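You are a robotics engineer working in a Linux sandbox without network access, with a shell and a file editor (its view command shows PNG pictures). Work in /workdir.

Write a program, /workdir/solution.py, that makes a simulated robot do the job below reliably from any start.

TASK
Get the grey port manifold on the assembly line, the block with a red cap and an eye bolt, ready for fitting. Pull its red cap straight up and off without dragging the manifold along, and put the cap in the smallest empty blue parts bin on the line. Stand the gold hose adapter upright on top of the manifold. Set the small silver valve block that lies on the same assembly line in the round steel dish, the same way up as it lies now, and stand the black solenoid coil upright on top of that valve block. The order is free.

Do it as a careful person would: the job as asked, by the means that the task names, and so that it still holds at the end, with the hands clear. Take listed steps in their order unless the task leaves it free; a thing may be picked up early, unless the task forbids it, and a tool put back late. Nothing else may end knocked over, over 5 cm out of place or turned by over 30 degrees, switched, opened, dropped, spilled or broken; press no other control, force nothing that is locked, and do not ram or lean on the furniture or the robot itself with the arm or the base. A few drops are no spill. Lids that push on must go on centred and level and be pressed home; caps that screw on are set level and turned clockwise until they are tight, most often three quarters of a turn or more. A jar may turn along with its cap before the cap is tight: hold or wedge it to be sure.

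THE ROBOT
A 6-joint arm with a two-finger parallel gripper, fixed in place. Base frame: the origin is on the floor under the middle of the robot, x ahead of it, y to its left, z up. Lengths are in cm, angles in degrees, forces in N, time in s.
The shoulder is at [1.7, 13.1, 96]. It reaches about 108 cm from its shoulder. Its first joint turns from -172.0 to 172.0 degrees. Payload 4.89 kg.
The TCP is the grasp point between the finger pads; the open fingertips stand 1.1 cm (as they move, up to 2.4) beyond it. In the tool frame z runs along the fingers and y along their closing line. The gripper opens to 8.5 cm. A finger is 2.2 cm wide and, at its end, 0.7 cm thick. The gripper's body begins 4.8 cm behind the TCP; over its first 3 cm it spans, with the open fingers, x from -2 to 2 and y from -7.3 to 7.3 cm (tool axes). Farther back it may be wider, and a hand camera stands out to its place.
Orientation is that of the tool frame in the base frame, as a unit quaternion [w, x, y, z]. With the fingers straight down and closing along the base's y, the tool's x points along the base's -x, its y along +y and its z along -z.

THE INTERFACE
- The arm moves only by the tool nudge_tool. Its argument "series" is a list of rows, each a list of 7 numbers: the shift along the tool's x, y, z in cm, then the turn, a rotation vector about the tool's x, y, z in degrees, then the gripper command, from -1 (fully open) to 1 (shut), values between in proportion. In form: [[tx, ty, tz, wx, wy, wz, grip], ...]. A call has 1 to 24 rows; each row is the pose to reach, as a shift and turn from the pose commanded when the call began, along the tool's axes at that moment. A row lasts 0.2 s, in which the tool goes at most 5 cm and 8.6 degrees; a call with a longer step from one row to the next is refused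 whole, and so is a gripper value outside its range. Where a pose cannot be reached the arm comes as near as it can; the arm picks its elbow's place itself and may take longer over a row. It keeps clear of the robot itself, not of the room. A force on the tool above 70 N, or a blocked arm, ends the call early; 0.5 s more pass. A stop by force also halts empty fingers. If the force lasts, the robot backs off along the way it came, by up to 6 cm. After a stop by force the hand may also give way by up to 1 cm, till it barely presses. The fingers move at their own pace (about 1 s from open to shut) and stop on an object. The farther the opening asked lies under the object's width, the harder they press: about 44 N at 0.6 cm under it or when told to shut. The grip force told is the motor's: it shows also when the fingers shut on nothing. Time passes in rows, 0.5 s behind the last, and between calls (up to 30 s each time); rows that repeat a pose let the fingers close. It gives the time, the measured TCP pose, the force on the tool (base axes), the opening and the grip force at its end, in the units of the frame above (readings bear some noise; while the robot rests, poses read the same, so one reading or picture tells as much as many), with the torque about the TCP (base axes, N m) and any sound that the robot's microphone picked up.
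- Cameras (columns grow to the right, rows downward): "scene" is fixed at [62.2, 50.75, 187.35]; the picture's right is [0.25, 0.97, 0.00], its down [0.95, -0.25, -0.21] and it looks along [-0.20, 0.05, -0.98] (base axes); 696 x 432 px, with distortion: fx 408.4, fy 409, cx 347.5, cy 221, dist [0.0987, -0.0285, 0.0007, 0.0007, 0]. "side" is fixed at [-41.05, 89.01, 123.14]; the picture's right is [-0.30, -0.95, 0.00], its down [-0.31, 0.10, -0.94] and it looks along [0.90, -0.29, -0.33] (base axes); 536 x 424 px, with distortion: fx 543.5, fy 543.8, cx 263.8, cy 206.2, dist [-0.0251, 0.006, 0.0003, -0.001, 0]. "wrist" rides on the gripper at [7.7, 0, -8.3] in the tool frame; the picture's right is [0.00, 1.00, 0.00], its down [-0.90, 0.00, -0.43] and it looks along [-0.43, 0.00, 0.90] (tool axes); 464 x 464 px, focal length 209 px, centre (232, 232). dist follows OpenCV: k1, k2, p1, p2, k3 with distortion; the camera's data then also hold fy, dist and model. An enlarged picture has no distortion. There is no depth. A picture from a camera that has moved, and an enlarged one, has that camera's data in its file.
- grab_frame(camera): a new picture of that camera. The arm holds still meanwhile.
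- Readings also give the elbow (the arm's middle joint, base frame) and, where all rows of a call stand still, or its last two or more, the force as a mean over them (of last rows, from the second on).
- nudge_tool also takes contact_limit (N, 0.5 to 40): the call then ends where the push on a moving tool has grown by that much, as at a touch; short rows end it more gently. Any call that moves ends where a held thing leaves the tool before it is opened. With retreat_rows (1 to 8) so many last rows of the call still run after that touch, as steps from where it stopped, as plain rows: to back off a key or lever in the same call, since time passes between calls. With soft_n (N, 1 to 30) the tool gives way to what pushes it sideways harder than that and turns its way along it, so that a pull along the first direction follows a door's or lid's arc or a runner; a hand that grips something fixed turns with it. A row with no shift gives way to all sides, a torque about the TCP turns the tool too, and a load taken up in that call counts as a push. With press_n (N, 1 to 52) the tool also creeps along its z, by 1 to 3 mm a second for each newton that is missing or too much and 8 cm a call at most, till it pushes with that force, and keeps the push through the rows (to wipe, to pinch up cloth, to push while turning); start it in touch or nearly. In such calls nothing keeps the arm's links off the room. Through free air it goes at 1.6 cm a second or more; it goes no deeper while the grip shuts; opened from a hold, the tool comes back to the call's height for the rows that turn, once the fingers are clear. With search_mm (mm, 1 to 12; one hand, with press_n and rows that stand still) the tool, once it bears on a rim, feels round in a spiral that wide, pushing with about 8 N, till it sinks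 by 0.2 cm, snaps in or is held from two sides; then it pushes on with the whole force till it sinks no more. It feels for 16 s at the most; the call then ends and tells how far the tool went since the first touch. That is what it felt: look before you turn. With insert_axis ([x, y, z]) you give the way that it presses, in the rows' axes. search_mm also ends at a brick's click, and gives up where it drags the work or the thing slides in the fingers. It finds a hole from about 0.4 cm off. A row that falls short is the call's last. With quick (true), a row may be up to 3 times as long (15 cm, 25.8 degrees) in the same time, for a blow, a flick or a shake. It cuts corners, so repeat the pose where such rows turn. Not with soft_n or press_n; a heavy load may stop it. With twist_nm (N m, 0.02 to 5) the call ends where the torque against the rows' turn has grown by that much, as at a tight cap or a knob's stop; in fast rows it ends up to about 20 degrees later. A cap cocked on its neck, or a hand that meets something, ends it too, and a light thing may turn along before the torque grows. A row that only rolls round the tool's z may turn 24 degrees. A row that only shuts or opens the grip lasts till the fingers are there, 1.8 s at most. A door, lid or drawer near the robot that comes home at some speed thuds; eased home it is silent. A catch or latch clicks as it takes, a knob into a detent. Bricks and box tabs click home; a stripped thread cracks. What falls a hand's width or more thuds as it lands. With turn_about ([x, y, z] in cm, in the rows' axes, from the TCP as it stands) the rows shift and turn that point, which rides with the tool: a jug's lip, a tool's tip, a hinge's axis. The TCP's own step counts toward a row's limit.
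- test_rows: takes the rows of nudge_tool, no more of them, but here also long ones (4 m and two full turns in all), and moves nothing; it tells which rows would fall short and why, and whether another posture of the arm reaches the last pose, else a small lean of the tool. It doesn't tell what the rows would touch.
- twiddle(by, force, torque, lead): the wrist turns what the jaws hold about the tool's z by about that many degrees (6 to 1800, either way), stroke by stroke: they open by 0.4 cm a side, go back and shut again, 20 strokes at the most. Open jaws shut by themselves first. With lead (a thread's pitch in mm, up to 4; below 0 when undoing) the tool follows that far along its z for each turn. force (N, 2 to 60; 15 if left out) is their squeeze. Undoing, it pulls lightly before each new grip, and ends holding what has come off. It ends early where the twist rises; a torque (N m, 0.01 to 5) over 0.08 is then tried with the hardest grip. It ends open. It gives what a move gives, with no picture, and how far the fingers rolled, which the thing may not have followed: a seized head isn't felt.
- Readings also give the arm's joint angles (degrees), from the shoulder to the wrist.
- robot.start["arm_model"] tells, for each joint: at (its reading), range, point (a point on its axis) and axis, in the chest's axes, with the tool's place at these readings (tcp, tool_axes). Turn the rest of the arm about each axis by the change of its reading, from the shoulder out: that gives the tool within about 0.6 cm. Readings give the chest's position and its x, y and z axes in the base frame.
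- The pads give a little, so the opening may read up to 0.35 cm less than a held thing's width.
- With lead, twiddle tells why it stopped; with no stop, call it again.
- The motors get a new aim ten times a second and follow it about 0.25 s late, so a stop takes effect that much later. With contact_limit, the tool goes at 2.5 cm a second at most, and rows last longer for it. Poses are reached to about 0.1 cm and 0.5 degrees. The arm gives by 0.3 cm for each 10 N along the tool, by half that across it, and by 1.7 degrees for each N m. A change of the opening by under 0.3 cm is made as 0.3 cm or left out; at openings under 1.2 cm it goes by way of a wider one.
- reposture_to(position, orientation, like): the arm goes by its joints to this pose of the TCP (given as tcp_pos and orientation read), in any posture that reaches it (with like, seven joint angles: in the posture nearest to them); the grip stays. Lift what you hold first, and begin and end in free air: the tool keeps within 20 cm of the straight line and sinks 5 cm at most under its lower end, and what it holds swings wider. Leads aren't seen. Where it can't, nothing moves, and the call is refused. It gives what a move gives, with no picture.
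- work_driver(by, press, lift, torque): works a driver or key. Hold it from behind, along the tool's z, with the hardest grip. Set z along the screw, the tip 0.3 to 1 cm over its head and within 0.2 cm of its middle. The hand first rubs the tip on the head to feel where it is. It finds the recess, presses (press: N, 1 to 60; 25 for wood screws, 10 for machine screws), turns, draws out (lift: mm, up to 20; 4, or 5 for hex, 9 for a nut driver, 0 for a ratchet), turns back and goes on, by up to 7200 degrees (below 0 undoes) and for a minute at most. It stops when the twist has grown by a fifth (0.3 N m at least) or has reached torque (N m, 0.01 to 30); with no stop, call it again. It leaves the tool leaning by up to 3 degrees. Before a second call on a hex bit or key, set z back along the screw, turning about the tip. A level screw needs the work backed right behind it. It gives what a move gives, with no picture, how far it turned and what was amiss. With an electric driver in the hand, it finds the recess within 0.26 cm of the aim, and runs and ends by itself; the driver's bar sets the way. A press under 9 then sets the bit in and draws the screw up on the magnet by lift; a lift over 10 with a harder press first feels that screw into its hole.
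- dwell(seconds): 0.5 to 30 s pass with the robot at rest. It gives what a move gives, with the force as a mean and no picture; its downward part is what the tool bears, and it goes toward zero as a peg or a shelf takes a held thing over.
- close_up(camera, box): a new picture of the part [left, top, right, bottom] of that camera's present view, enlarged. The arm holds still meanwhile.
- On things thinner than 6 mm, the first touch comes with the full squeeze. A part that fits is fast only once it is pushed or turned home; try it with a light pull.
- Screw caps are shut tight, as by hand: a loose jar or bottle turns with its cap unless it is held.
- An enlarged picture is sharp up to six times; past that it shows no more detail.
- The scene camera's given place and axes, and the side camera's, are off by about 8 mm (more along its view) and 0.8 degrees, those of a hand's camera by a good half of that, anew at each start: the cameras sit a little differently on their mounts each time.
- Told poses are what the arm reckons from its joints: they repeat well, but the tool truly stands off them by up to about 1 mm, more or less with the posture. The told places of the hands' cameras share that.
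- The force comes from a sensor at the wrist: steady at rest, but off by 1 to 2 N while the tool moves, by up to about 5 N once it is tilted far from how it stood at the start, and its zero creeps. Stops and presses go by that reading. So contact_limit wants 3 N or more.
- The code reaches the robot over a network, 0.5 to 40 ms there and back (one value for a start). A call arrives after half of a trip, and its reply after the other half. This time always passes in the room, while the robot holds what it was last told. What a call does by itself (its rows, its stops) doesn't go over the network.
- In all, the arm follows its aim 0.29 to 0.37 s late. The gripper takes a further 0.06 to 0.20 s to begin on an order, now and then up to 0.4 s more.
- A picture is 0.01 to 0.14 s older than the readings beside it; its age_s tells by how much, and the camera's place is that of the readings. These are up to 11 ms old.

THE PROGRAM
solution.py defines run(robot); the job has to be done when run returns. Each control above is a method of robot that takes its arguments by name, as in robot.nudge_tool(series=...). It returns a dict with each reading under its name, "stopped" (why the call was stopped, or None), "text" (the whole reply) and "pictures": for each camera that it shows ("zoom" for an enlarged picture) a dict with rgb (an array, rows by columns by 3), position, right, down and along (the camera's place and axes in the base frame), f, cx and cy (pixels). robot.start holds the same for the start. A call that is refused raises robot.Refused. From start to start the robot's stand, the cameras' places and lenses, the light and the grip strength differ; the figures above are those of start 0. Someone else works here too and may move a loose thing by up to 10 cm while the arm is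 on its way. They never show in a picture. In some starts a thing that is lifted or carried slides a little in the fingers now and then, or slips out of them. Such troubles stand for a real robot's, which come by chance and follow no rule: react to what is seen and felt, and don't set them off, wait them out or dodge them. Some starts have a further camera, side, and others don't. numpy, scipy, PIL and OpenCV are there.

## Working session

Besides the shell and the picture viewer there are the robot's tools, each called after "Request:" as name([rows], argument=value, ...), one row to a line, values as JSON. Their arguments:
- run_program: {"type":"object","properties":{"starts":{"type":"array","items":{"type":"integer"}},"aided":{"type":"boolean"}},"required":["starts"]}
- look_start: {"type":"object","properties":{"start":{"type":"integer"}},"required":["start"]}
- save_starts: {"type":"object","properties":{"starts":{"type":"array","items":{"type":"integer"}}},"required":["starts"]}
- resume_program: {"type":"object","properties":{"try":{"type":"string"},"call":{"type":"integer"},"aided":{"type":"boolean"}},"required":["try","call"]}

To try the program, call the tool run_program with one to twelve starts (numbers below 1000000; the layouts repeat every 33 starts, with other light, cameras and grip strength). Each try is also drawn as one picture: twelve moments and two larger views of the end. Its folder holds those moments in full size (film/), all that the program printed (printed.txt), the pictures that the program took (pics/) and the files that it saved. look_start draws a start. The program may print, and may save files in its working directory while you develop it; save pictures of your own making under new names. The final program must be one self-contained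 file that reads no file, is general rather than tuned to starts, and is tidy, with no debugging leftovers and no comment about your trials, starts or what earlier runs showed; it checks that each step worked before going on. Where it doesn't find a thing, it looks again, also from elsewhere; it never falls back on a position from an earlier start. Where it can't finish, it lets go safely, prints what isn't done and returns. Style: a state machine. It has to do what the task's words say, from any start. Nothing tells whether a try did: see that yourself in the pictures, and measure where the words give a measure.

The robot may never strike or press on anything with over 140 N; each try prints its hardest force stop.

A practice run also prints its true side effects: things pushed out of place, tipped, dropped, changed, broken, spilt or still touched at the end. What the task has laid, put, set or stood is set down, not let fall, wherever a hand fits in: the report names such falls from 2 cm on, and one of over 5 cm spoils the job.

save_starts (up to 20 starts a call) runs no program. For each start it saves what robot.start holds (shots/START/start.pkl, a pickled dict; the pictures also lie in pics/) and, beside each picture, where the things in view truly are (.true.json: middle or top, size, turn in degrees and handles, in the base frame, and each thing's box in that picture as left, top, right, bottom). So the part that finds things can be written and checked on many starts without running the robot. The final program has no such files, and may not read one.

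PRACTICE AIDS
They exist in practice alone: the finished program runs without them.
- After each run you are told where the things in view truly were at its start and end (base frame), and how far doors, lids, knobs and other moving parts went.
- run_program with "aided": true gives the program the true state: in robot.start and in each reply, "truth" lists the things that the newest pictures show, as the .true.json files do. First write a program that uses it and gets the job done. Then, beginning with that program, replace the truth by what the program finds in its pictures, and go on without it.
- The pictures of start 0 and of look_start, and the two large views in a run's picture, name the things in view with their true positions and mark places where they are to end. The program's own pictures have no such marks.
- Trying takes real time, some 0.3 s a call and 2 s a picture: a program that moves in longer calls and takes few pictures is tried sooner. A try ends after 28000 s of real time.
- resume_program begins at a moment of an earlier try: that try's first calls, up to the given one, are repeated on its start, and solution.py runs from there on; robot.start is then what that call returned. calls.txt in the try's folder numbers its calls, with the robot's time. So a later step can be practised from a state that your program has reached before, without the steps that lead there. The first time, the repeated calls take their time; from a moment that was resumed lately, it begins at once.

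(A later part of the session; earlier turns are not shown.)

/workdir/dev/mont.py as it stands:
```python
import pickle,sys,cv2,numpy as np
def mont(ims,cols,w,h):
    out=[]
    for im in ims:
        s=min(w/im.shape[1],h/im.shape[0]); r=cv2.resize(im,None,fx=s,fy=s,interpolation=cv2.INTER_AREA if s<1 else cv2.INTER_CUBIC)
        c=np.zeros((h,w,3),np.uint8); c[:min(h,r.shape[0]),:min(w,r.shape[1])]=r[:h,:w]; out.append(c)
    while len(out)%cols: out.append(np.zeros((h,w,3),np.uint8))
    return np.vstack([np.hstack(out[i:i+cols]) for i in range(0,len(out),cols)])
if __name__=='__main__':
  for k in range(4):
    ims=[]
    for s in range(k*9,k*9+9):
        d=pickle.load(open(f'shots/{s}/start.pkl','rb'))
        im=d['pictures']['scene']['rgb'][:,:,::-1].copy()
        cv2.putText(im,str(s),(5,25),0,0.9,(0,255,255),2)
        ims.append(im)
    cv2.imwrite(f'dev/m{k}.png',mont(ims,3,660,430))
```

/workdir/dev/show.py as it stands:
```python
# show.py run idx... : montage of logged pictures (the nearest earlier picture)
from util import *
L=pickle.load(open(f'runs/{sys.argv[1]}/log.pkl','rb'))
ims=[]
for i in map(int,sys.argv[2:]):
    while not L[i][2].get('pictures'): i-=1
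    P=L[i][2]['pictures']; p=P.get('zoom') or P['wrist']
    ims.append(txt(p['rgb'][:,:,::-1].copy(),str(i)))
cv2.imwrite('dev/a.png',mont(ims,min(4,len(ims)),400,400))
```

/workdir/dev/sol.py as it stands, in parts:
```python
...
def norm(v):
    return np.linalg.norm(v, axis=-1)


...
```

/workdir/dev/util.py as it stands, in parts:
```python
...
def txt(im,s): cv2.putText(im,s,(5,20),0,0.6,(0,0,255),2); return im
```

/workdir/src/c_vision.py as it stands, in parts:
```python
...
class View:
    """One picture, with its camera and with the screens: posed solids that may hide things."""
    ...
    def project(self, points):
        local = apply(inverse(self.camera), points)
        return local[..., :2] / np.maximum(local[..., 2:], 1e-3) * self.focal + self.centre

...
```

```bash
cd /workdir; cat > dev/txt.py <<'E'
# txt.py run a b : texts of logged calls
import sys,pickle,numpy as np
L=pickle.load(open(f'/workdir/runs/{sys.argv[1]}/log.pkl','rb'))
for i in range(int(sys.argv[2]),int(sys.argv[3])+1):
    n,kw,d,st=L[i]
    k={a:(np.round(b[-1],2).tolist(),len(b)) if a=='series' else b for a,b in kw.items()}
    print(i,st,n,k); print('    ',d['text'][:int(sys.argv[4]) if len(sys.argv)>4 else 500].replace('\n',' | '))
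E
python3 dev/txt.py 014_start1 233 236 700; python3 dev/txt.py 014_start15 215 217 700; python3 dev/txt.py 014_start1 293 294 700
```

```text
233 set_down nudge_tool {'series': ([-0.16, -0.02, 0.16, -0.36, 0.04, 0.03, 1.0], 1)}
     time_s: 198.2 | tcp_pos: [54.42, -33.05, 86.35] | orientation: [0.38, -0.002, 0.925, -0.001] | contact_force: [0.5, -1.5, -8.6] | wrist_torque: [0.13, 0.37, 0.19] | grip_width: 5.0 | grasp_force: 30.2 | joint angles: [-63.5, 24.0, 0.0, 130.1, 177.9, 51.0, -55.3] | elbow: [14.31, -15.21, 134.8] | joints allow a turn about the tool's z of: [230.0, -120.0] | chest position: [0.02, -0.02, 95.99] | chest axes: [[1.0, 0.0, -0.0002], [0.0, 1.0, 0.0001], [0.0002, -0.0001, 1.0]]
234 set_down nudge_tool {'series': ([3.21, 0.01, 3.27, -0.02, -0.22, 0.26, 1.0], 10), 'contact_limit': 4.5}
     time_s: 199.7 | tcp_pos: [54.45, -33.06, 85.3] | orientation: [0.38, -0.001, 0.925, 0.002] | contact_force: [0.8, -2.1, -8.1] | wrist_torque: [0.23, 0.35, 0.25] | grip_width: 5.0 | grasp_force: 30.2 | joint angles: [-63.6, 25.7, 0.0, 130.1, 179.4, 50.8, -55.3] | elbow: [14.81, -16.2, 134.3] | joints allow a turn about the tool's z of: [230.0, -120.0] | chest position: [0.01, -0.02, 95.99] | chest axes: [[1.0, 0.0, -0.0002], [0.0, 1.0, 0.0001], [0.0002, -0.0001, 1.0]] | stopped in row 5: the force on the tool changed by as much as was asked; the commanded pose now lies on the row's line, as far along as the tool got
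235 set_down nudge_tool {'series': ([2.49, -0.01, 2.5, 0.26, -0.22, 0.02, 1.0], 8), 'contact_limit': 4.5}
     time_s: 200.7 | tcp_pos: [54.5, -33.07, 85.29] | orientation: [0.38, -0.001, 0.925, 0.002] | contact_force: [0.5, -1.2, -7.0] | wrist_torque: [0.19, 0.37, 0.23] | grip_width: 5.0 | grasp_force: 30.0 | joint angles: [-63.6, 25.8, 0.0, 130.0, 179.3, 50.8, -55.3] | elbow: [14.89, -16.19, 134.31] | joints allow a turn about the tool's z of: [230.0, -120.0] | chest position: [0.01, -0.02, 95.99] | chest axes: [[1.0, 0.0, -0.0002], [0.0, 1.0, 0.0001], [0.0002, -0.0001, 1.0]] | stopped in row 3: the force on the tool changed by as much as was asked; the commanded pose now lies on the row's line, as far along as the tool got
236 recover nudge_tool {'series': ([-14.89, 0.97, 18.06, -13.5, -0.05, -14.37, 1.0], 16)}
     time_s: 204.5 | tcp_pos: [77.35, -32.3, 84.01] | orientation: [0.381, -0.16, 0.908, 0.062] | contact_force: [-15.7, -1.5, 14.1] | wrist_torque: [0.39, 0.45, 0.17] | grip_width: 5.0 | grasp_force: 30.8 | joint angles: [-46.1, 45.0, 0.0, 92.8, 160.6, 49.7, -57.6] | elbow: [27.3, -21.21, 126.09] | joints allow a turn about the tool's z of: [230.0, -110.0] | chest position: [-0.05, 0.01, 95.99] | chest axes: [[1.0, 0.0, 0.0007], [0.0, 1.0, -0.0001], [-0.0007, 0.0001, 1.0]]
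215 set_down nudge_tool {'series': ([-0.01, 0.03, 0.01, 0.06, 0.11, -0.22, 1.0], 1)}
     time_s: 180.8 | tcp_pos: [58.28, 25.56, 85.98] | orientation: [0.353, -0.354, 0.854, 0.145] | contact_force: [0.6, 0.4, -9.6] | wrist_torque: [-0.23, 0.33, -0.02] | grip_width: 4.99 | grasp_force: 42.8 | joint angles: [0.2, 26.0, 0.0, 134.1, 195.4, 60.3, -35.2] | elbow: [24.6, 0.79, 134.2] | joints allow a turn about the tool's z of: [210.0, -140.0] | chest position: [0.03, -0.0, 95.99] | chest axes: [[1.0, 0.0, -0.0002], [0.0, 1.0, -0.0001], [0.0002, 0.0001, 1.0]]
216 set_down nudge_tool {'series': ([3.47, 0.02, 3.5, -0.11, -0.14, 0.08, 1.0], 10), 'contact_limit': 4.5}
     time_s: 182.6 | tcp_pos: [58.29, 25.48, 84.13] | orientation: [0.354, -0.353, 0.853, 0.147] | contact_force: [0.0, 0.6, -8.3] | wrist_torque: [-0.15, 0.27, -0.04] | grip_width: 4.99 | grasp_force: 43.2 | joint angles: [-0.1, 29.4, 0.0, 134.1, 198.8, 59.8, -35.2] | elbow: [26.89, 0.7, 132.99] | joints allow a turn about the tool's z of: [210.0, -140.0] | chest position: [0.02, -0.0, 95.99] | chest axes: [[1.0, 0.0, -0.0002], [0.0, 1.0, -0.0001], [0.0002, 0.0001, 1.0]] | stopped in row 6: the force on the tool changed by as much as was asked; the commanded pose now lies on the row's line, as far along as the tool got
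217 set_down nudge_tool {'series': ([2.14, 0.07, 2.21, 0.02, 0.1, -0.05, 1.0], 7), 'contact_limit': 4.5}
     time_s: 183.6 | tcp_pos: [58.25, 25.51, 84.14] | orientation: [0.353, -0.353, 0.854, 0.147] | contact_force: [0.3, 0.1, -8.6] | wrist_torque: [-0.13, 0.3, 0.02] | grip_width: 4.99 | grasp_force: 42.9 | joint angles: [0.0, 29.3, 0.0, 134.1, 198.7, 59.9, -35.2] | elbow: [26.8, 0.69, 133.11] | joints allow a turn about the tool's z of: [210.0, -140.0] | chest position: [0.03, -0.0, 95.99] | chest axes: [[1.0, 0.0, -0.0002], [0.0, 1.0, -0.0001], [0.0002, 0.0001, 1.0]] | stopped in row 2: the force on the tool changed by as much as was asked; the commanded pose now lies on the row's line, as far along as the tool got
293 set_down nudge_tool {'series': ([-0.04, -0.03, 0.05, -0.05, -1.68, 0.15, 1.0], 1)}
     time_s: 261.6 | tcp_pos: [74.88, -32.7, 84.68] | orientation: [0.441, 0.0, 0.897, 0.002] | contact_force: [1.8, -1.6, -8.2] | wrist_torque: [0.12, 0.54, 0.21] | grip_width: 5.0 | grasp_force: 30.6 | joint angles: [-46.4, 44.8, 0.0, 103.6, 190.1, 54.8, -32.7] | elbow: [27.08, -21.2, 126.21] | joints allow a turn about the tool's z of: [200.0, -140.0] | chest position: [0.05, -0.02, 96.0] | chest axes: [[1.0, 0.0, -0.0003], [0.0, 1.0, 0.0002], [0.0003, -0.0002, 1.0]]
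294 set_down nudge_tool {'series': ([2.8, -0.0, 2.15, 0.21, -0.14, -0.1, 1.0], 8), 'contact_limit': 4.5}
     time_s: 262.9 | tcp_pos: [74.85, -32.66, 83.84] | orientation: [0.441, 0.0, 0.898, 0.002] | contact_force: [1.8, -1.1, -8.4] | wrist_torque: [0.09, 0.5, 0.15] | grip_width: 5.0 | grasp_force: 30.4 | joint angles: [-46.4, 45.7, 0.0, 103.5, 190.8, 54.8, -32.7] | elbow: [27.5, -21.5, 125.69] | joints allow a turn about the tool's z of: [200.0, -140.0] | chest position: [0.04, -0.02, 96.0] | chest axes: [[1.0, 0.0, -0.0003], [0.0, 1.0, 0.0001], [0.0003, -0.0001, 1.0]] | stopped in row 4: the force on the tool changed by as much as was asked; the commanded pose now lies on the row's line, as far along as the tool got
```

View /workdir/runs/014_start1/film.png

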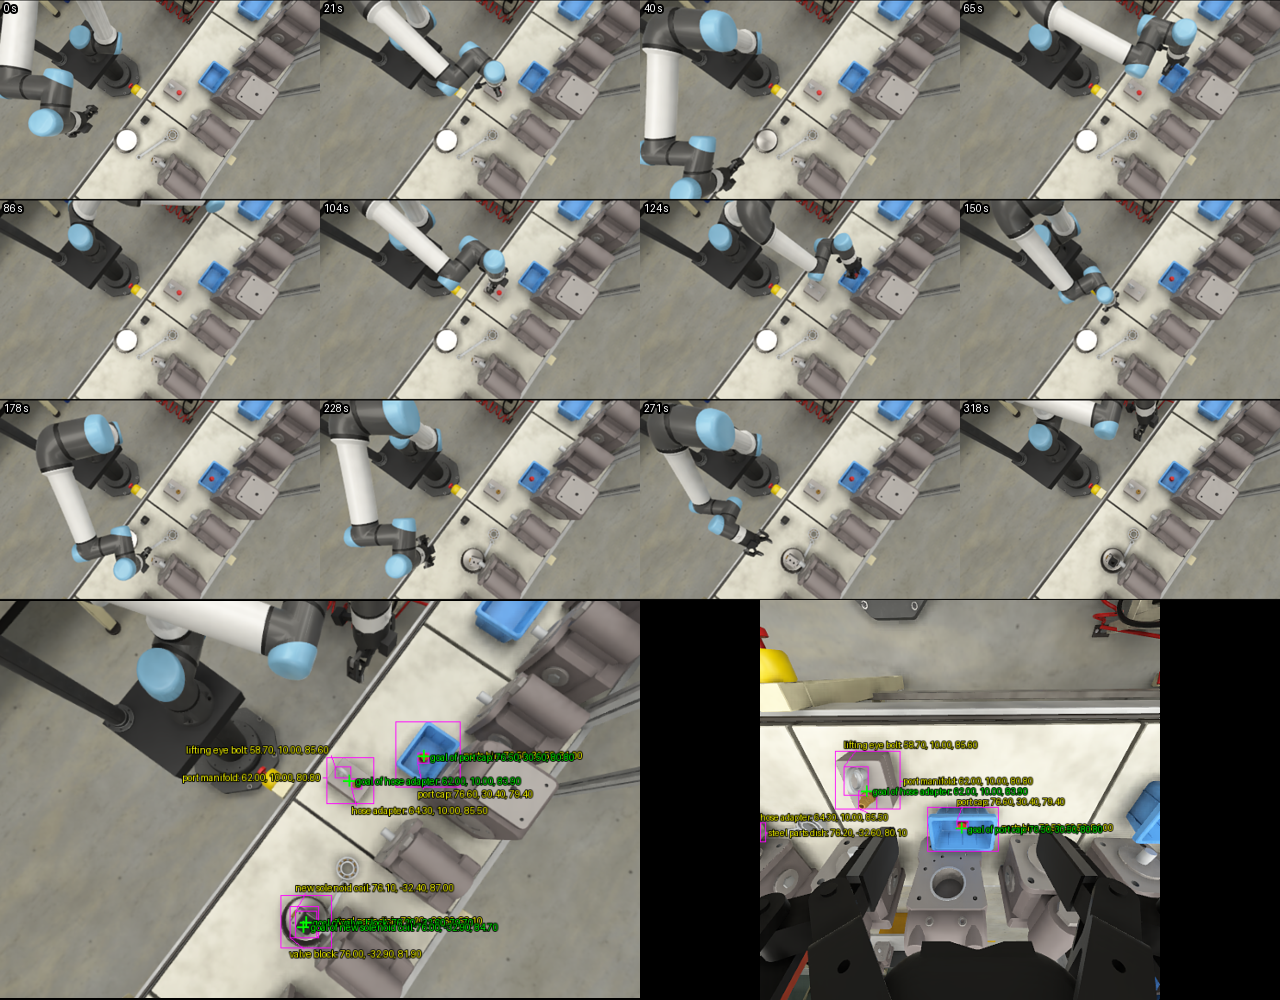

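```bash
cd /workdir; cat > dev/t7.py <<'E'
from util import *
run=sys.argv[1]
L=pickle.load(open(f'runs/{run}/log.pkl','rb'))
for i in range(int(sys.argv[2]),int(sys.argv[3])):
    n,kw,d,st=L[i]
    for t in d.get('truth') or []:
        if t['name']==sys.argv[4]: print(i,st,n,d.get('tcp_pos'),{k:v for k,v in t.items() if k not in('name',)})
E
PYTHONPATH=dev:$PYTHONPATH python3 dev/t7.py 014_start1 221 237 'valve block'; python3 dev/show.py 014_start1 223 230 232 292
```

```text
221 approach close_up None {'centre': [79.3, -31.4, 80.5], 'size': [7.0, 5.0, 5.0], 'yaw': 20.0, 'tilt': 0, 'foot_top_z': [78.0, 83.0]}
222 approach nudge_tool [77.78, -32.04, 81.42] {'centre': [79.3, -31.4, 80.5], 'size': [7.0, 5.0, 5.0], 'yaw': 20.0, 'tilt': 0, 'foot_top_z': [78.0, 83.0]}
223 approach close_up None {'centre': [79.3, -31.4, 80.5], 'size': [7.0, 5.0, 5.0], 'yaw': 20.0, 'tilt': 0, 'foot_top_z': [78.0, 83.0]}
224 grip nudge_tool [77.78, -32.01, 81.42] {'centre': [79.3, -31.5, 80.5], 'size': [7.0, 5.0, 5.0], 'yaw': 20.0, 'tilt': 0, 'foot_top_z': [78.0, 83.0]}
225 lift nudge_tool [77.81, -32.03, 82.85] {'centre': [79.4, -31.5, 81.9], 'size': [7.0, 5.0, 5.0], 'yaw': 20.0, 'tilt': 0, 'foot_top_z': [79.4, 84.4]}
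226 carry test_rows None {'centre': [79.4, -31.5, 81.9], 'size': [7.0, 5.0, 5.0], 'yaw': 20.0, 'tilt': 0, 'foot_top_z': [79.4, 84.4]}
227 carry test_rows None {'centre': [79.4, -31.5, 81.9], 'size': [7.0, 5.0, 5.0], 'yaw': 20.0, 'tilt': 0, 'foot_top_z': [79.4, 84.4]}
228 carry test_rows None {'centre': [79.4, -31.5, 81.9], 'size': [7.0, 5.0, 5.0], 'yaw': 20.0, 'tilt': 0, 'foot_top_z': [79.4, 84.4]}
229 carry nudge_tool [54.19, -32.96, 86.19] {'centre': [55.6, -33.0, 83.8], 'size': [7.0, 5.0, 5.0], 'yaw': -1.0, 'tilt': 19, 'foot_top_z': [80.3, 87.4]}
230 carry nudge_tool [54.2, -33.04, 86.31] {'centre': [55.6, -33.1, 83.9], 'size': [7.0, 5.0, 5.0], 'yaw': -1.0, 'tilt': 20, 'foot_top_z': [80.4, 87.5]}
231 carry close_up None {'centre': [55.6, -33.1, 83.9], 'size': [7.0, 5.0, 5.0], 'yaw': -1.0, 'tilt': 20, 'foot_top_z': [80.4, 87.5]}
232 set_down close_up None {'centre': [55.6, -33.1, 83.9], 'size': [7.0, 5.0, 5.0], 'yaw': -1.0, 'tilt': 20, 'foot_top_z': [80.4, 87.5]}
233 set_down nudge_tool [54.42, -33.05, 86.35] {'centre': [55.8, -33.1, 84.0], 'size': [7.0, 5.0, 5.0], 'yaw': 0.0, 'tilt': 20, 'foot_top_z': [80.4, 87.6]}
234 set_down nudge_tool [54.45, -33.06, 85.3] {'centre': [55.8, -33.1, 82.9], 'size': [7.0, 5.0, 5.0], 'yaw': 0.0, 'tilt': 20, 'foot_top_z': [79.4, 86.5]}
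235 set_down nudge_tool [54.5, -33.07, 85.29] {'centre': [55.9, -33.1, 82.9], 'size': [7.0, 5.0, 5.0], 'yaw': 0.0, 'tilt': 20, 'foot_top_z': [79.4, 86.5]}
236 recover nudge_tool [77.35, -32.3, 84.01] {'centre': [78.2, -32.0, 82.2], 'size': [7.0, 5.0, 5.0], 'yaw': 20.0, 'tilt': 6, 'foot_top_z': [79.3, 85.1]}
```

View /workdir/dev/a.png

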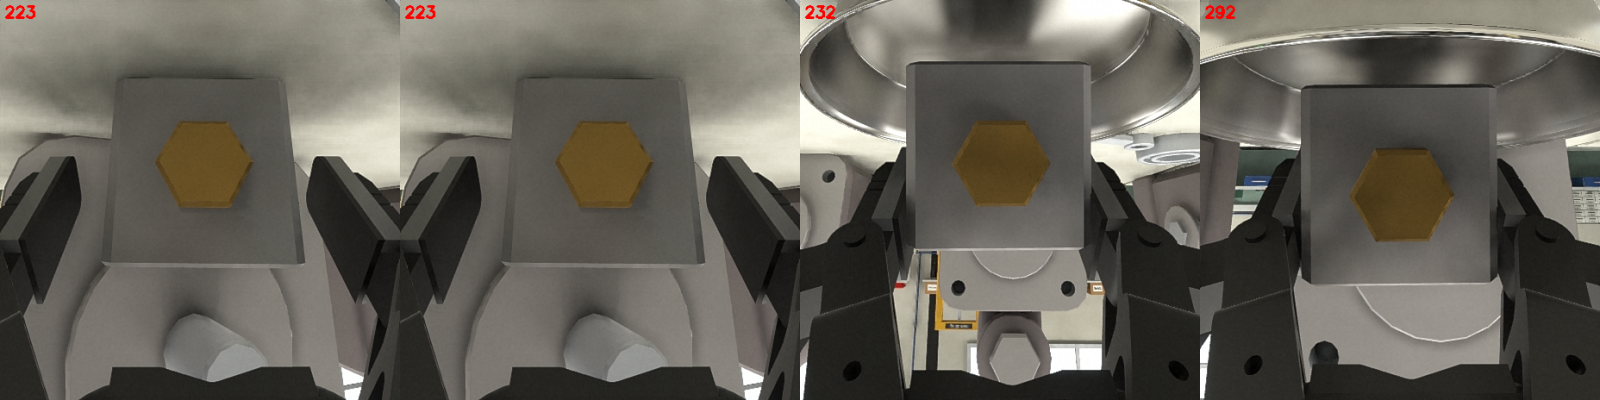

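```bash
cd /workdir; cat > dev/t7.py <<'E'
from util import *
run=sys.argv[1]
L=pickle.load(open(f'runs/{run}/log.pkl','rb')); last=None
for i in range(int(sys.argv[2]),min(len(L),int(sys.argv[3]))):
    n,kw,d,st=L[i]
    for t in d.get('truth') or []:
        if sys.argv[4] in t['name'] and 'size' in t:
            s=f"{t['centre']} yaw {t['yaw']} tilt {t['tilt']} z {t['foot_top_z']}"
            if s!=last: print(i,st,n,d.get('time_s'),d.get('tcp_pos'),'w',d.get('grip_width'),'F',d.get('contact_force'),'|',s,'|',(d.get('stopped') or '')[:60])
            last=s
E
export PYTHONPATH=/workdir/dev:$PYTHONPATH; python3 dev/t7.py 014_start11 0 999 'valve block'; python3 dev/t7.py 014_start11 0 999 'coil'; echo; python3 dev/t7.py 014_start0 0 999 'valve block';  python3 dev/t7.py 014_start15 200 220 'valve block'; ls runs
```

```text
0  start 0.0 [43.82, -34.97, 114.93] w 8.5 F [0.0, 0.0, 0.0] | [79.3, -21.4, 80.5] yaw 20.0 tilt 0 z [78.0, 83.0] | 
218 grip nudge_tool 188.8 [77.9, -22.01, 81.3] w 5.0 F [1.3, -2.6, 1.3] | [79.3, -21.5, 80.5] yaw 20.0 tilt 0 z [78.0, 83.0] | 
219 lift nudge_tool 190.9 [77.91, -22.03, 82.78] w 5.0 F [0.6, -1.7, -10.1] | [79.4, -21.5, 82.0] yaw 20.0 tilt 0 z [79.4, 84.5] | 
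222 carry test_rows None None w None F None | [79.4, -21.5, 81.9] yaw 20.0 tilt 0 z [79.4, 84.5] | 
223 carry nudge_tool 192.5 [73.13, -22.21, 86.36] w 0.0 F [0.6, -1.3, 0.7] | [79.3, -21.6, 80.5] yaw 20.0 tilt 0 z [78.0, 83.0] | stopped in row 5: the held thing left the tool; the commande
0  start 0.0 [43.82, -34.97, 114.93] w 8.5 F [0.0, 0.0, 0.0] | [58.0, -6.6, 80.6] yaw 0.0 tilt 0 z [78.0, 83.2] | 
346 grip nudge_tool 302.6 [57.99, -5.16, 81.71] w 4.41 F [0.3, -0.3, -1.6] | [58.0, -6.6, 80.6] yaw 1.0 tilt 0 z [78.0, 83.2] | 
347 lift nudge_tool 304.4 [58.02, -5.15, 83.2] w 4.41 F [0.6, -0.7, -5.2] | [58.1, -6.6, 82.1] yaw 1.0 tilt 0 z [79.5, 84.7] | 
351 carry test_rows None None w None F None | [58.0, -6.6, 82.1] yaw 1.0 tilt 0 z [79.5, 84.7] | 
354 carry nudge_tool 310.4 [73.53, -19.41, 88.68] w 4.41 F [0.9, -1.5, -2.5] | [75.0, -19.3, 87.1] yaw 94.0 tilt 4 z [84.3, 89.9] | 
355 carry nudge_tool 311.6 [77.7, -22.27, 88.7] w 4.38 F [-24.6, -2.7, 0.0] | [76.9, -22.5, 86.8] yaw 111.0 tilt 3 z [84.0, 89.6] | 
356 carry nudge_tool 312.5 [78.07, -22.23, 88.93] w 4.44 F [-38.1, -8.5, 5.1] | [76.9, -22.7, 87.0] yaw 112.0 tilt 8 z [84.1, 90.0] | 
357 carry nudge_tool 314.3 [78.6, -21.99, 88.96] w 4.41 F [-35.7, -10.4, 13.4] | [76.9, -22.6, 86.9] yaw 113.0 tilt 8 z [83.9, 89.9] | 
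360 set_down nudge_tool 315.3 [78.59, -21.94, 88.99] w 4.41 F [-29.3, -8.2, 13.2] | [76.9, -22.6, 86.9] yaw 112.0 tilt 8 z [83.9, 89.9] | 
362 set_down nudge_tool 317.0 [78.6, -21.92, 89.0] w 4.41 F [-22.1, -7.8, 14.7] | [76.9, -22.6, 86.9] yaw 113.0 tilt 9 z [83.9, 89.9] | 
363 set_down nudge_tool 318.1 [78.55, -21.85, 88.85] w 4.41 F [-4.7, 1.4, -1.7] | [76.8, -22.5, 86.8] yaw 113.0 tilt 9 z [83.7, 89.8] | stopped in row 3: the force on the tool changed by as much a
364 set_down nudge_tool 319.1 [78.55, -21.86, 88.84] w 4.41 F [-3.3, 0.6, -1.5] | [76.8, -22.5, 86.7] yaw 113.0 tilt 8 z [83.7, 89.8] | stopped in row 2: the force on the tool changed by as much a
365 recover nudge_tool 324.5 [50.25, -4.85, 83.3] w 4.41 F [0.1, -0.8, -4.9] | [50.2, -3.0, 81.2] yaw 3.0 tilt 9 z [78.2, 84.3] | 
366 recover nudge_tool 326.0 [58.02, -5.22, 83.17] w 4.41 F [0.1, -0.8, -4.8] | [58.0, -3.3, 81.1] yaw 3.0 tilt 9 z [78.1, 84.2] | 
367 recover nudge_tool 327.1 [58.06, -5.24, 82.88] w 4.38 F [0.1, -0.9, -5.0] | [58.0, -3.4, 80.8] yaw 3.0 tilt 8 z [77.8, 83.8] | stopped in row 3: the force on the tool changed by as much a
368 recover nudge_tool 328.4 [58.06, -5.25, 82.9] w 6.19 F [0.2, -1.1, -1.8] | [58.0, -3.4, 80.6] yaw 0.0 tilt 0 z [78.0, 83.2] | 
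423 grip nudge_tool 372.8 [57.28, -3.52, 81.39] w 5.63 F [0.6, -1.8, 0.9] | [58.0, -3.5, 80.6] yaw 0.0 tilt 0 z [78.0, 83.2] | 
424 lift nudge_tool 374.6 [57.26, -3.52, 82.88] w 5.63 F [1.3, -1.8, -2.5] | [58.0, -3.5, 82.0] yaw 0.0 tilt 0 z [79.4, 84.6] | 
425 carry test_rows None None w None F None | [58.0, -3.5, 82.0] yaw 0.0 tilt 0 z [79.4, 84.7] | 
426 carry test_rows None None w None F None | [58.0, -3.5, 82.1] yaw 0.0 tilt 0 z [79.4, 84.7] | 
428 carry nudge_tool 377.6 [61.58, -9.6, 88.23] w 1.4 F [1.2, -1.4, 0.9] | [57.9, -6.3, 80.6] yaw 4.0 tilt 0 z [78.0, 83.2] | stopped in row 11: the held thing left the tool; the command
489 grip nudge_tool 425.4 [57.79, -5.09, 81.64] w 4.41 F [0.7, -1.0, -1.2] | [58.0, -6.3, 80.6] yaw 8.0 tilt 0 z [78.0, 83.2] | 
490 lift nudge_tool 427.3 [57.78, -5.08, 83.11] w 4.41 F [0.7, -0.9, -4.8] | [58.0, -6.3, 82.1] yaw 8.0 tilt 0 z [79.5, 84.7] | 
497 carry nudge_tool 433.3 [75.06, -20.14, 88.66] w 4.41 F [1.2, -1.3, -2.4] | [76.3, -19.9, 87.7] yaw 99.0 tilt 2 z [85.0, 90.4] | 
498 carry nudge_tool 434.4 [77.56, -22.25, 88.83] w 4.41 F [-26.2, -4.3, 2.4] | [76.9, -22.5, 87.3] yaw 111.0 tilt 3 z [84.6, 90.1] | 
499 carry nudge_tool 435.2 [78.08, -22.37, 88.92] w 4.51 F [-38.1, -13.0, 9.9] | [77.1, -22.7, 87.3] yaw 113.0 tilt 8 z [84.3, 90.2] | 
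500 carry nudge_tool 436.1 [78.46, -22.1, 88.87] w 4.58 F [-37.7, -13.8, 14.1] | [77.2, -22.6, 87.1] yaw 113.0 tilt 9 z [84.1, 90.2] | 
502 set_down close_up None None w None F None | [77.2, -22.6, 87.1] yaw 113.0 tilt 9 z [84.1, 90.1] | 
503 set_down nudge_tool 437.9 [81.59, -19.9, 88.75] w 3.15 F [-4.0, 5.8, 6.9] | [77.2, -22.8, 85.6] yaw 122.0 tilt 0 z [83.0, 88.2] | stopped in row 3: the held thing left the tool; the commande

0  start 0.0 [44.13, 26.66, 112.14] w 8.53 F [0.0, 0.0, 0.0] | [74.8, 44.5, 80.5] yaw 65.0 tilt 0 z [78.0, 83.0] | 
203 grip nudge_tool 179.8 [74.04, 43.24, 81.36] w 5.0 F [0.7, -1.5, 1.0] | [74.7, 44.5, 80.5] yaw 65.0 tilt 0 z [78.0, 83.0] | 
204 lift nudge_tool 181.7 [74.02, 43.26, 82.78] w 5.0 F [-2.2, -0.9, -11.8] | [74.6, 44.5, 81.9] yaw 65.0 tilt 0 z [79.4, 84.4] | 
212 carry nudge_tool 185.8 [58.08, 25.83, 87.67] w 5.0 F [-2.5, -0.3, -11.9] | [59.1, 26.8, 86.8] yaw 45.0 tilt 0 z [84.3, 89.3] | 
215 set_down nudge_tool 186.9 [58.23, 25.75, 87.66] w 5.0 F [-2.5, -0.8, -11.9] | [59.3, 26.7, 86.8] yaw 45.0 tilt 0 z [84.3, 89.3] | 
216 set_down nudge_tool 187.9 [58.24, 25.77, 87.54] w 5.0 F [-2.1, -0.6, -12.2] | [59.2, 26.7, 86.3] yaw 45.0 tilt 1 z [83.7, 88.9] | stopped in row 2: the force on the tool changed by as much a
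217 set_down nudge_tool 190.8 [58.15, 25.74, 83.16] w 5.0 F [-2.2, -0.7, -10.5] | [59.1, 26.7, 81.9] yaw 45.0 tilt 1 z [79.4, 84.5] | stopped in row 12: the force on the tool changed by as much 
218 release nudge_tool 192.1 [58.15, 25.74, 83.16] w 6.85 F [-2.2, -0.7, -1.2] | [59.2, 26.7, 81.9] yaw 45.0 tilt 0 z [79.4, 84.4] | 
200 approach nudge_tool 165.2 [71.25, 36.5, 88.29] w 7.8 F [1.1, -0.1, 1.6] | [74.8, 44.5, 80.5] yaw 65.0 tilt 0 z [78.0, 83.0] | 
206 grip nudge_tool 173.5 [74.25, 43.0, 81.09] w 4.99 F [-0.7, 2.8, 3.3] | [74.9, 44.4, 80.5] yaw 65.0 tilt 0 z [78.0, 83.0] | 
207 lift nudge_tool 175.4 [74.32, 43.03, 82.55] w 4.99 F [1.2, -0.1, -9.5] | [75.0, 44.4, 81.9] yaw 65.0 tilt 1 z [79.4, 84.5] | 
208 lift nudge_tool 176.2 [74.22, 43.08, 82.65] w 4.99 F [1.1, -0.6, -10.3] | [74.9, 44.5, 82.1] yaw 65.0 tilt 0 z [79.5, 84.6] | 
212 carry nudge_tool 179.8 [58.29, 25.54, 86.05] w 4.99 F [0.6, 0.4, -9.6] | [59.3, 26.6, 84.8] yaw 45.0 tilt 19 z [81.3, 88.4] | 
215 set_down nudge_tool 180.8 [58.28, 25.56, 85.98] w 4.99 F [0.6, 0.4, -9.6] | [59.3, 26.6, 84.8] yaw 45.0 tilt 20 z [81.2, 88.3] | 
216 set_down nudge_tool 182.6 [58.29, 25.48, 84.13] w 4.99 F [0.0, 0.6, -8.3] | [59.4, 26.6, 82.9] yaw 45.0 tilt 19 z [79.4, 86.4] | stopped in row 6: the force on the tool changed by as much a
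217 set_down nudge_tool 183.6 [58.25, 25.51, 84.14] w 4.99 F [0.3, 0.1, -8.6] | [59.3, 26.6, 82.9] yaw 45.0 tilt 19 z [79.4, 86.4] | stopped in row 2: the force on the tool changed by as much a
218 recover nudge_tool 187.4 [74.03, 42.88, 84.17] w 4.99 F [-12.5, -8.9, 22.5] | [74.6, 44.2, 82.9] yaw 66.0 tilt 22 z [79.3, 86.5] | 
219 recover nudge_tool 188.5 [73.97, 42.63, 82.89] w 4.99 F [-23.4, -19.4, 27.5] | [74.4, 43.5, 82.0] yaw 65.0 tilt 3 z [79.3, 84.6] | 
003_start2
004_start2
005_start2
006_start0
006_start1
006_start3
006_start4
006_start5
006_start6
007_start10
007_start11
007_start12
007_start13
007_start14
007_start15
007_start16
007_start7
007_start8
007_start9
008_start15
009_start15
010_start2
011_start2
012_start2
013_start2
014_start0
014_start1
014_start11
014_start15
```

```bash
cd /workdir; export PYTHONPATH=/workdir/dev:$PYTHONPATH; python3 dev/t7.py 014_start1 280 300 'valve block'; python3 dev/t7.py 014_start15 240 400 'valve block';  python3 dev/t7.py 013_start2 190 240 'valve block'; python3 dev/t7.py 014_start1 200 242 'spanner'; ls runs/007_start12; sed -n 1,115p dev/aided1.py | grep -n -i "block" 
```

```text
280 approach close_up None None w None F None | [78.3, -32.0, 81.9] yaw 20.0 tilt 1 z [79.4, 84.5] | 
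283 grip nudge_tool 255.2 [76.97, -32.51, 82.62] w 5.0 F [0.5, 2.7, 3.6] | [78.2, -32.1, 81.9] yaw 19.0 tilt 0 z [79.4, 84.4] | 
284 lift nudge_tool 257.0 [77.05, -32.63, 83.78] w 5.0 F [0.9, -2.6, -16.9] | [78.3, -32.3, 83.0] yaw 18.0 tilt 1 z [80.5, 85.6] | 
285 lift nudge_tool 258.0 [76.96, -32.57, 84.1] w 5.0 F [-1.8, -4.6, -20.3] | [78.2, -32.2, 83.2] yaw 18.0 tilt 4 z [80.4, 86.0] | 
289 carry nudge_tool 259.8 [74.72, -32.66, 85.09] w 5.0 F [1.9, -2.3, -10.0] | [76.0, -32.7, 83.8] yaw 0.0 tilt 13 z [80.5, 87.0] | 
290 carry nudge_tool 260.6 [74.81, -32.66, 84.77] w 5.0 F [1.2, -1.3, -8.4] | [76.0, -32.7, 83.4] yaw 0.0 tilt 14 z [80.1, 86.7] | 
293 set_down nudge_tool 261.6 [74.88, -32.7, 84.68] w 5.0 F [1.8, -1.6, -8.2] | [76.1, -32.7, 83.4] yaw 0.0 tilt 12 z [80.2, 86.6] | 
294 set_down nudge_tool 262.9 [74.85, -32.66, 83.84] w 5.0 F [1.8, -1.1, -8.4] | [76.1, -32.7, 82.5] yaw 0.0 tilt 10 z [79.4, 85.6] | stopped in row 4: the force on the tool changed by as much a
295 release nudge_tool 264.2 [74.89, -32.65, 83.93] w 6.89 F [2.5, -1.4, 2.4] | [76.0, -32.9, 81.9] yaw 2.0 tilt 0 z [79.4, 84.4] | 
240 locate nudge_tool 211.5 [60.01, 22.99, 101.92] w 8.46 F [-0.4, 0.2, 0.0] | [74.3, 43.3, 81.9] yaw 65.0 tilt 0 z [79.4, 84.4] | 
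268 grip nudge_tool 237.9 [72.98, 39.9, 82.87] w 4.99 F [-8.2, -2.9, 4.0] | [74.4, 43.2, 81.9] yaw 66.0 tilt 0 z [79.4, 84.4] | 
269 lift nudge_tool 239.8 [73.15, 39.89, 84.1] w 4.99 F [1.4, -0.4, -12.6] | [74.6, 43.2, 83.0] yaw 66.0 tilt 2 z [80.4, 85.7] | 
270 lift nudge_tool 240.8 [73.05, 39.92, 84.31] w 4.99 F [2.4, -2.3, -16.8] | [74.5, 43.2, 83.1] yaw 66.0 tilt 4 z [80.3, 85.9] | 
274 carry nudge_tool 242.6 [72.12, 40.38, 84.52] w 4.99 F [-2.3, -1.4, -16.1] | [74.6, 43.0, 83.1] yaw 46.0 tilt 9 z [80.1, 86.2] | 
275 carry nudge_tool 243.6 [72.43, 40.3, 84.62] w 4.99 F [-1.9, -1.9, -17.3] | [75.0, 42.8, 83.2] yaw 45.0 tilt 9 z [80.2, 86.2] | 
276 carry nudge_tool 244.4 [72.48, 40.32, 84.58] w 4.99 F [1.0, 0.4, -16.2] | [75.0, 42.9, 83.2] yaw 45.0 tilt 9 z [80.2, 86.2] | 
279 set_down nudge_tool 245.9 [70.77, 38.88, 84.72] w 4.99 F [0.2, 0.4, -9.7] | [73.2, 41.3, 82.9] yaw 46.0 tilt 15 z [79.6, 86.3] | 
280 set_down nudge_tool 246.8 [70.94, 38.94, 84.6] w 4.99 F [0.0, -0.2, -9.6] | [73.4, 41.4, 82.8] yaw 46.0 tilt 15 z [79.5, 86.2] | 
281 set_down nudge_tool 247.9 [70.92, 38.91, 84.49] w 4.99 F [0.2, -0.1, -8.8] | [73.4, 41.4, 82.7] yaw 45.0 tilt 15 z [79.4, 86.0] | stopped in row 3: the force on the tool changed by as much a
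282 set_down nudge_tool 248.9 [70.93, 38.92, 84.52] w 4.99 F [0.9, -0.1, -8.2] | [73.4, 41.4, 82.7] yaw 45.0 tilt 15 z [79.4, 86.1] | stopped in row 3: the force on the tool changed by as much a
283 recover nudge_tool 251.0 [73.03, 39.91, 84.29] w 4.99 F [0.9, 0.0, -9.5] | [74.5, 43.2, 82.8] yaw 66.0 tilt 11 z [79.6, 85.9] | 
284 recover nudge_tool 251.8 [72.99, 39.88, 84.39] w 4.99 F [1.0, -0.1, -9.5] | [74.4, 43.2, 82.9] yaw 66.0 tilt 10 z [79.8, 86.0] | 
285 recover nudge_tool 253.1 [72.96, 39.9, 83.93] w 4.99 F [0.9, -0.6, -7.7] | [74.4, 43.2, 82.5] yaw 66.0 tilt 10 z [79.4, 85.6] | stopped in row 4: the force on the tool changed by as much a
286 recover nudge_tool 254.3 [72.96, 39.9, 83.94] w 6.86 F [0.9, -0.2, 0.9] | [74.5, 43.2, 81.9] yaw 67.0 tilt 0 z [79.4, 84.4] | 
190 locate close_up None None w None F None | [79.3, -21.4, 80.5] yaw 20.0 tilt 0 z [78.0, 83.0] | 
204 locate nudge_tool 174.4 [52.94, -33.07, 97.4] w 8.48 F [0.2, -0.8, 0.8] | [71.8, -27.5, 78.5] yaw 70.0 tilt 0 z [78.0, 79.1] | 
236 recover nudge_tool 204.5 [77.35, -32.3, 84.01] w 5.0 F [-15.7, -1.5, 14.1] | [80.0, -27.5, 78.5] yaw 103.0 tilt 0 z [78.0, 79.1] | 
237 recover nudge_tool 205.3 [77.77, -32.12, 83.54] w 5.0 F [-17.6, -1.9, 23.0] | [80.9, -27.3, 78.5] yaw 98.0 tilt 0 z [78.0, 79.1] | 
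239 recover nudge_tool 207.3 [77.74, -32.2, 83.22] w 5.08 F [-5.2, -0.1, -5.2] | [81.0, -27.3, 78.5] yaw 97.0 tilt 0 z [78.0, 79.1] | stopped in row 2: the force on the tool changed by as much a
calls.txt
events.txt
film
film.png
log.pkl
pics
printed.txt
solution.py
86:    def block():
89:            V=T['valve block']; Rv=Rz(V['yaw']); R=toolR(V['yaw'],45); P=C('valve block')+Rv@[-1.8,0,0.9]
91:        V=T['valve block']; Rv=Rz(V['yaw']); R=toolR(V['yaw'],45); P=C('valve block')+Rv@[-1.8,0,0.9]
92:        mv('tov',P-10*R[:,2],R); mv('down',P,contact_limit=8,step=1); take('valve block')
102:        D=C('valve block'); mv('carry',[D[0],D[1],a.p[2]],toolR(T['valve block']['yaw']+90),step=2); look('blk')
103:        D=C('valve block'); mv('carry',[D[0],D[1],a.p[2]],step=2)
107:      for job in (cap,adapter,block,coil):
```

```bash
cd /workdir; for s in 12 16 11; do echo == $s; cut -c1-220 runs/007_start$s/printed.txt | head -50; done
```

```text
== 12
== 16
== 11
```

```bash
cd /workdir; awk '/^\[223\]/{f=1} f' runs/014_start11/events.txt | head -42 | cut -c1-170
```

```text
[223] t=192.5 cpu=32 recover Valve block into the dish tcp [ 73.13 -22.21  86.36] ang [16. 45. -0.] w 0.0 F [ 0.6 -1.3  0.7]
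[225] t=199.1 cpu=32 locate Valve block into the dish tcp [ 66.38 -24.15  93.45] ang [16. 45. -0.] w 6.75 F [ 1.1 -1.7  0.4]
    fit[230] steel dish v1 s 1.00 sh 1.00 at [ 55.89 -23.06  77.99] yaw -0 tilt 0 err [-0.11 -0.06 -0.04] dyaw -0.0
    fit[235] valve block v1 s 0.28 sh 1.00 at [ 74.63 -21.58  82.98] yaw -168 tilt 0 err [-4.67  0.02  4.98] dyaw 172.0
    fit[239] valve block v1 s 0.27 sh 1.00 at [ 74.34 -21.7   82.98] yaw -155 tilt 0 err [-4.97 -0.09  4.98] dyaw -174.9
    fit[247] valve block v2 s 0.82 sh 1.00 at [ 79.31 -21.58  82.82] yaw 21 tilt 179 err [ 0.05  0.03 -0.18] dyaw 0.7
    fit[247] valve block v2 s 0.81 sh 1.00 at [ 79.33 -21.57  82.79] yaw -159 tilt 179 err [ 0.06  0.04 -0.21] dyaw -179.4
    fit[247] valve block v2 s 0.67 sh 1.00 at [ 78.58 -19.18  80.33] yaw 21 tilt 90 err [ 0.16  0.08 -0.18] dyaw 0.7
    fit[247] valve block v2 s 0.82 sh 1.00 at [ 79.36 -21.56  77.87] yaw 21 tilt 1 err [ 0.03  0.03 -0.13] dyaw 0.7
    fit[247] valve block v2 s 0.66 sh 1.00 at [ 78.45 -19.24  80.29] yaw -160 tilt 90 err [ 0.02  0.02 -0.2 ] dyaw -179.5
    fit[247] valve block v2 s 0.63 sh 1.00 at [ 80.2  -23.92  80.3 ] yaw -159 tilt 90 err [ 0.03  0.02 -0.2 ] dyaw -179.5
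    fit[247] valve block v2 s 0.65 sh 1.00 at [ 78.27 -19.29  79.55] yaw 20 tilt 90 err [-0.12 -0.02 -0.96] dyaw -0.2
    fit[247] valve block v2 s 0.82 sh 1.00 at [ 79.31 -21.58  82.82] yaw 21 tilt 179 err [ 0.05  0.03 -0.18] dyaw 0.7
    fit[247] valve block v2 s 0.82 sh 1.00 at [ 79.36 -21.56  77.87] yaw 21 tilt 1 err [ 0.03  0.03 -0.13] dyaw 0.7
    fit[247] valve block v2 s 0.61 sh 1.00 at [ 80.05 -24.03  79.64] yaw 32 tilt 91 err [-0.13 -0.09 -0.91] dyaw 12.3
    fit[247] valve block v2 s 0.81 sh 1.00 at [ 79.33 -21.57  82.79] yaw -159 tilt 179 err [ 0.06  0.04 -0.21] dyaw -179.4
    fit[247] valve block v2 s 0.67 sh 1.00 at [ 78.58 -19.18  80.33] yaw 21 tilt 90 err [ 0.16  0.08 -0.18] dyaw 0.8
[250] t=217.3 cpu=38 approach Valve block into the dish tcp [ 68.59 -24.69 107.6 ] ang [55.  5. -0.] w 8.5 F [-0.3 -0.2  0.3]
    fit[254] valve block v1 s 0.97 sh 1.00 at [ 79.7  -21.52  77.87] yaw 21 tilt 1 err [ 0.38  0.07 -0.13] dyaw 0.6
    fit[256] valve block v1 s 0.76 sh 1.00 at [ 79.88 -21.62  77.87] yaw 20 tilt 1 err [ 0.56 -0.03 -0.13] dyaw -0.4
    fit[258] valve block v1 s 0.61 sh 1.00 at [ 79.65 -21.49  77.87] yaw 19 tilt 1 err [ 0.32  0.09 -0.13] dyaw -0.6
  !! Trouble('it is not between the fingers')
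[258] t=231.7 cpu=38 recover Valve block into the dish tcp [ 78.36 -22.17  81.19] ang [19. 45.  0.] w 7.84 F [ 0.5 -1.6  1.1]
[259] t=236.4 cpu=38 locate Valve block into the dish tcp [ 71.64 -24.5   88.26] ang [19. 45.  0.] w 7.84 F [ 0.7 -1.2  1. ]
    fit[264] steel dish v1 s 1.00 sh 1.00 at [ 55.87 -23.06  77.99] yaw -0 tilt 0 err [-0.13 -0.06 -0.04] dyaw -0.0
    fit[268] valve block v1 s 0.93 sh 1.00 at [ 79.45 -21.6   77.87] yaw 21 tilt 1 err [ 0.13 -0.01 -0.13] dyaw 1.1
[271] t=242.9 cpu=39 approach Valve block into the dish tcp [ 70.67 -21.61  97.52] ang [ 0. 10. -0.] w 8.5 F [-0.4  0.   0.5]
    fit[275] valve block v1 s 0.98 sh 1.00 at [ 79.74 -21.5   77.87] yaw 21 tilt 1 err [ 0.41  0.08 -0.13] dyaw 0.6
    fit[277] valve block v1 s 0.77 sh 1.00 at [ 79.9  -21.63  77.87] yaw 19 tilt 1 err [ 0.57 -0.05 -0.13] dyaw -0.5
    fit[279] valve block v1 s 0.60 sh 1.00 at [ 79.62 -21.28  77.87] yaw 24 tilt 1 err [ 0.3   0.31 -0.13] dyaw 3.7
  !! Trouble('it is not between the fingers')
[279] t=253.3 cpu=39 recover Valve block into the dish tcp [ 78.36 -22.19  81.23] ang [19. 45.  0.] w 7.84 F [ 0.5 -1.3  0.8]
[280] t=258.1 cpu=39 locate Valve block into the dish tcp [ 71.69 -24.45  88.34] ang [19. 45.  0.] w 7.84 F [ 1.  -1.3  0.9]
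    fit[285] steel dish v1 s 1.00 sh 1.00 at [ 55.86 -23.05  77.99] yaw -0 tilt 0 err [-0.14 -0.05 -0.04] dyaw -0.0
    fit[290] valve block v1 s 0.93 sh 1.00 at [ 79.47 -21.6   77.87] yaw 21 tilt 1 err [ 0.14 -0.02 -0.13] dyaw 1.1
[293] t=265.1 cpu=39 approach Valve block into the dish tcp [ 70.69 -21.69  97.61] ang [ 0. 10. -0.] w 8.5 F [ 0.2 -0.3  0.3]
    fit[297] valve block v1 s 0.98 sh 1.00 at [ 79.7  -21.49  77.87] yaw 21 tilt 1 err [ 0.37  0.1  -0.13] dyaw 0.5
    fit[299] valve block v1 s 0.73 sh 1.00 at [ 79.98 -21.31  77.87] yaw 22 tilt 1 err [ 0.66  0.28 -0.13] dyaw 2.4
    fit[301] valve block v1 s 0.60 sh 1.00 at [ 79.62 -21.2   77.87] yaw 25 tilt 1 err [ 0.29  0.39 -0.13] dyaw 5.0
  !! Trouble('it is not between the fingers')
[301] t=275.7 cpu=40 recover Valve block into the dish tcp [ 78.5  -21.98  81.28] ang [22. 45. -0.] w 7.84 F [ 0.5 -1.6  1.3]
[302] t=280.5 cpu=40 locate Valve block into the dish tcp [ 71.94 -24.62  88.26] ang [22. 45. -0.] w 7.84 F [ 1.1 -0.8  1. ]
```

```bash
cd /workdir; export PYTHONPATH=/workdir/dev:$PYTHONPATH; grep -n "valve block" runs/014_start0/events.txt | cut -c1-120 | tail -14; python3 - <<'E'
from util import *
ims=[]
for run,idx in (('014_start11',(243,247,254,256)),('014_start1',(211,302,347,352))):
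    L=pickle.load(open(f'runs/{run}/log.pkl','rb'))
    for i in idx:
        P=L[i][2]['pictures']; p=P.get('zoom') or P['wrist']; im=p['rgb'][:,:,::-1].copy()
        v=S.View(p); t=[t for t in L[i][2]['truth'] if t['name']=='valve block'][0]
        c=v.project(np.array(t['centre'],float)); r=7*v.focal/S.norm(v.eye-t['centre'])
        M=np.array([[200/r,0,200-c[0]*200/r],[0,200/r,200-c[1]*200/r]])
        ims.append(txt(cv2.warpAffine(im,M,(400,400),flags=cv2.INTER_CUBIC),str(i)))
cv2.imwrite('dev/a.png',mont(ims,4,400,400))
E
```

```text
144:[220] t=199.5 cpu=30 locate Coil onto the valve block tcp [48.98 16.71 98.47] ang [45. 40.  0.] w 6.85 F [-2.1 -0.6 
145:    fit[225] valve block v1 s 0.98 sh 1.00 at [59.06 26.79 79.3 ] yaw -135 tilt 0 err [-0.14  0.09 -0.1 ] dyaw 179.6
147:[231] t=205.4 cpu=31 approach Coil onto the valve block tcp [46.56 38.05 97.72] ang [45. 10.  0.] w 8.53 F [-0.4  0.
151:[239] t=214.2 cpu=31 grip Coil onto the valve block tcp [49.13 39.86 81.53] ang [46.  5.  0.] w 8.53 F [-0.1  0.2 -0
152:[240] t=216.7 cpu=31 lift Coil onto the valve block tcp [49.13 39.87 81.55] ang [45.  5.  0.] w 5.6 F [0.  0.4 0.4]
153:[241] t=218.6 cpu=31 carry Coil onto the valve block tcp [49.12 39.87 83.  ] ang [45.  5. -0.] w 5.6 F [ 0.  -0.1 -4
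154:[245] t=222.0 cpu=31 set_down Coil onto the valve block tcp [59.4  26.24 89.88] ang [44.  5. -0.] w 5.6 F [-0.7  0.5
157:[248] t=224.7 cpu=31 release Coil onto the valve block tcp [59.43 26.25 88.37] ang [44.  5.  0.] w 5.6 F [-0.2  0.2 
158:[250] t=228.8 cpu=31 locate Coil onto the valve block tcp [58.81 25.64 98.31] ang [44.  5.  0.] w 7.43 F [-0.2  0.3 
159:    fit[256] valve block v1 s 0.93 sh 0.51 at [59.06 26.77 79.3 ] yaw -135 tilt 0 err [-0.14  0.07 -0.1 ] dyaw 179.7
161:[257] t=233.0 cpu=31 next_job Coil onto the valve block tcp [51.92 19.6  96.01] ang [45. 35.  0.] w 8.53 F [-2.2 -0.
162:[257] t=233.0 cpu=31 locate Coil onto the valve block tcp [51.92 19.6  96.01] ang [45. 35.  0.] w 8.53 F [-2.2 -0.4 
163:    fit[261] valve block v1 s 0.91 sh 0.50 at [59.04 26.77 79.3 ] yaw -135 tilt 0 err [-0.16  0.07 -0.1 ] dyaw 179.6
165:[262] t=234.4 cpu=32 next_job Coil onto the valve block tcp [51.99 19.49 96.1 ] ang [46. 35. -1.] w 8.53 F [-2.  -0.
```

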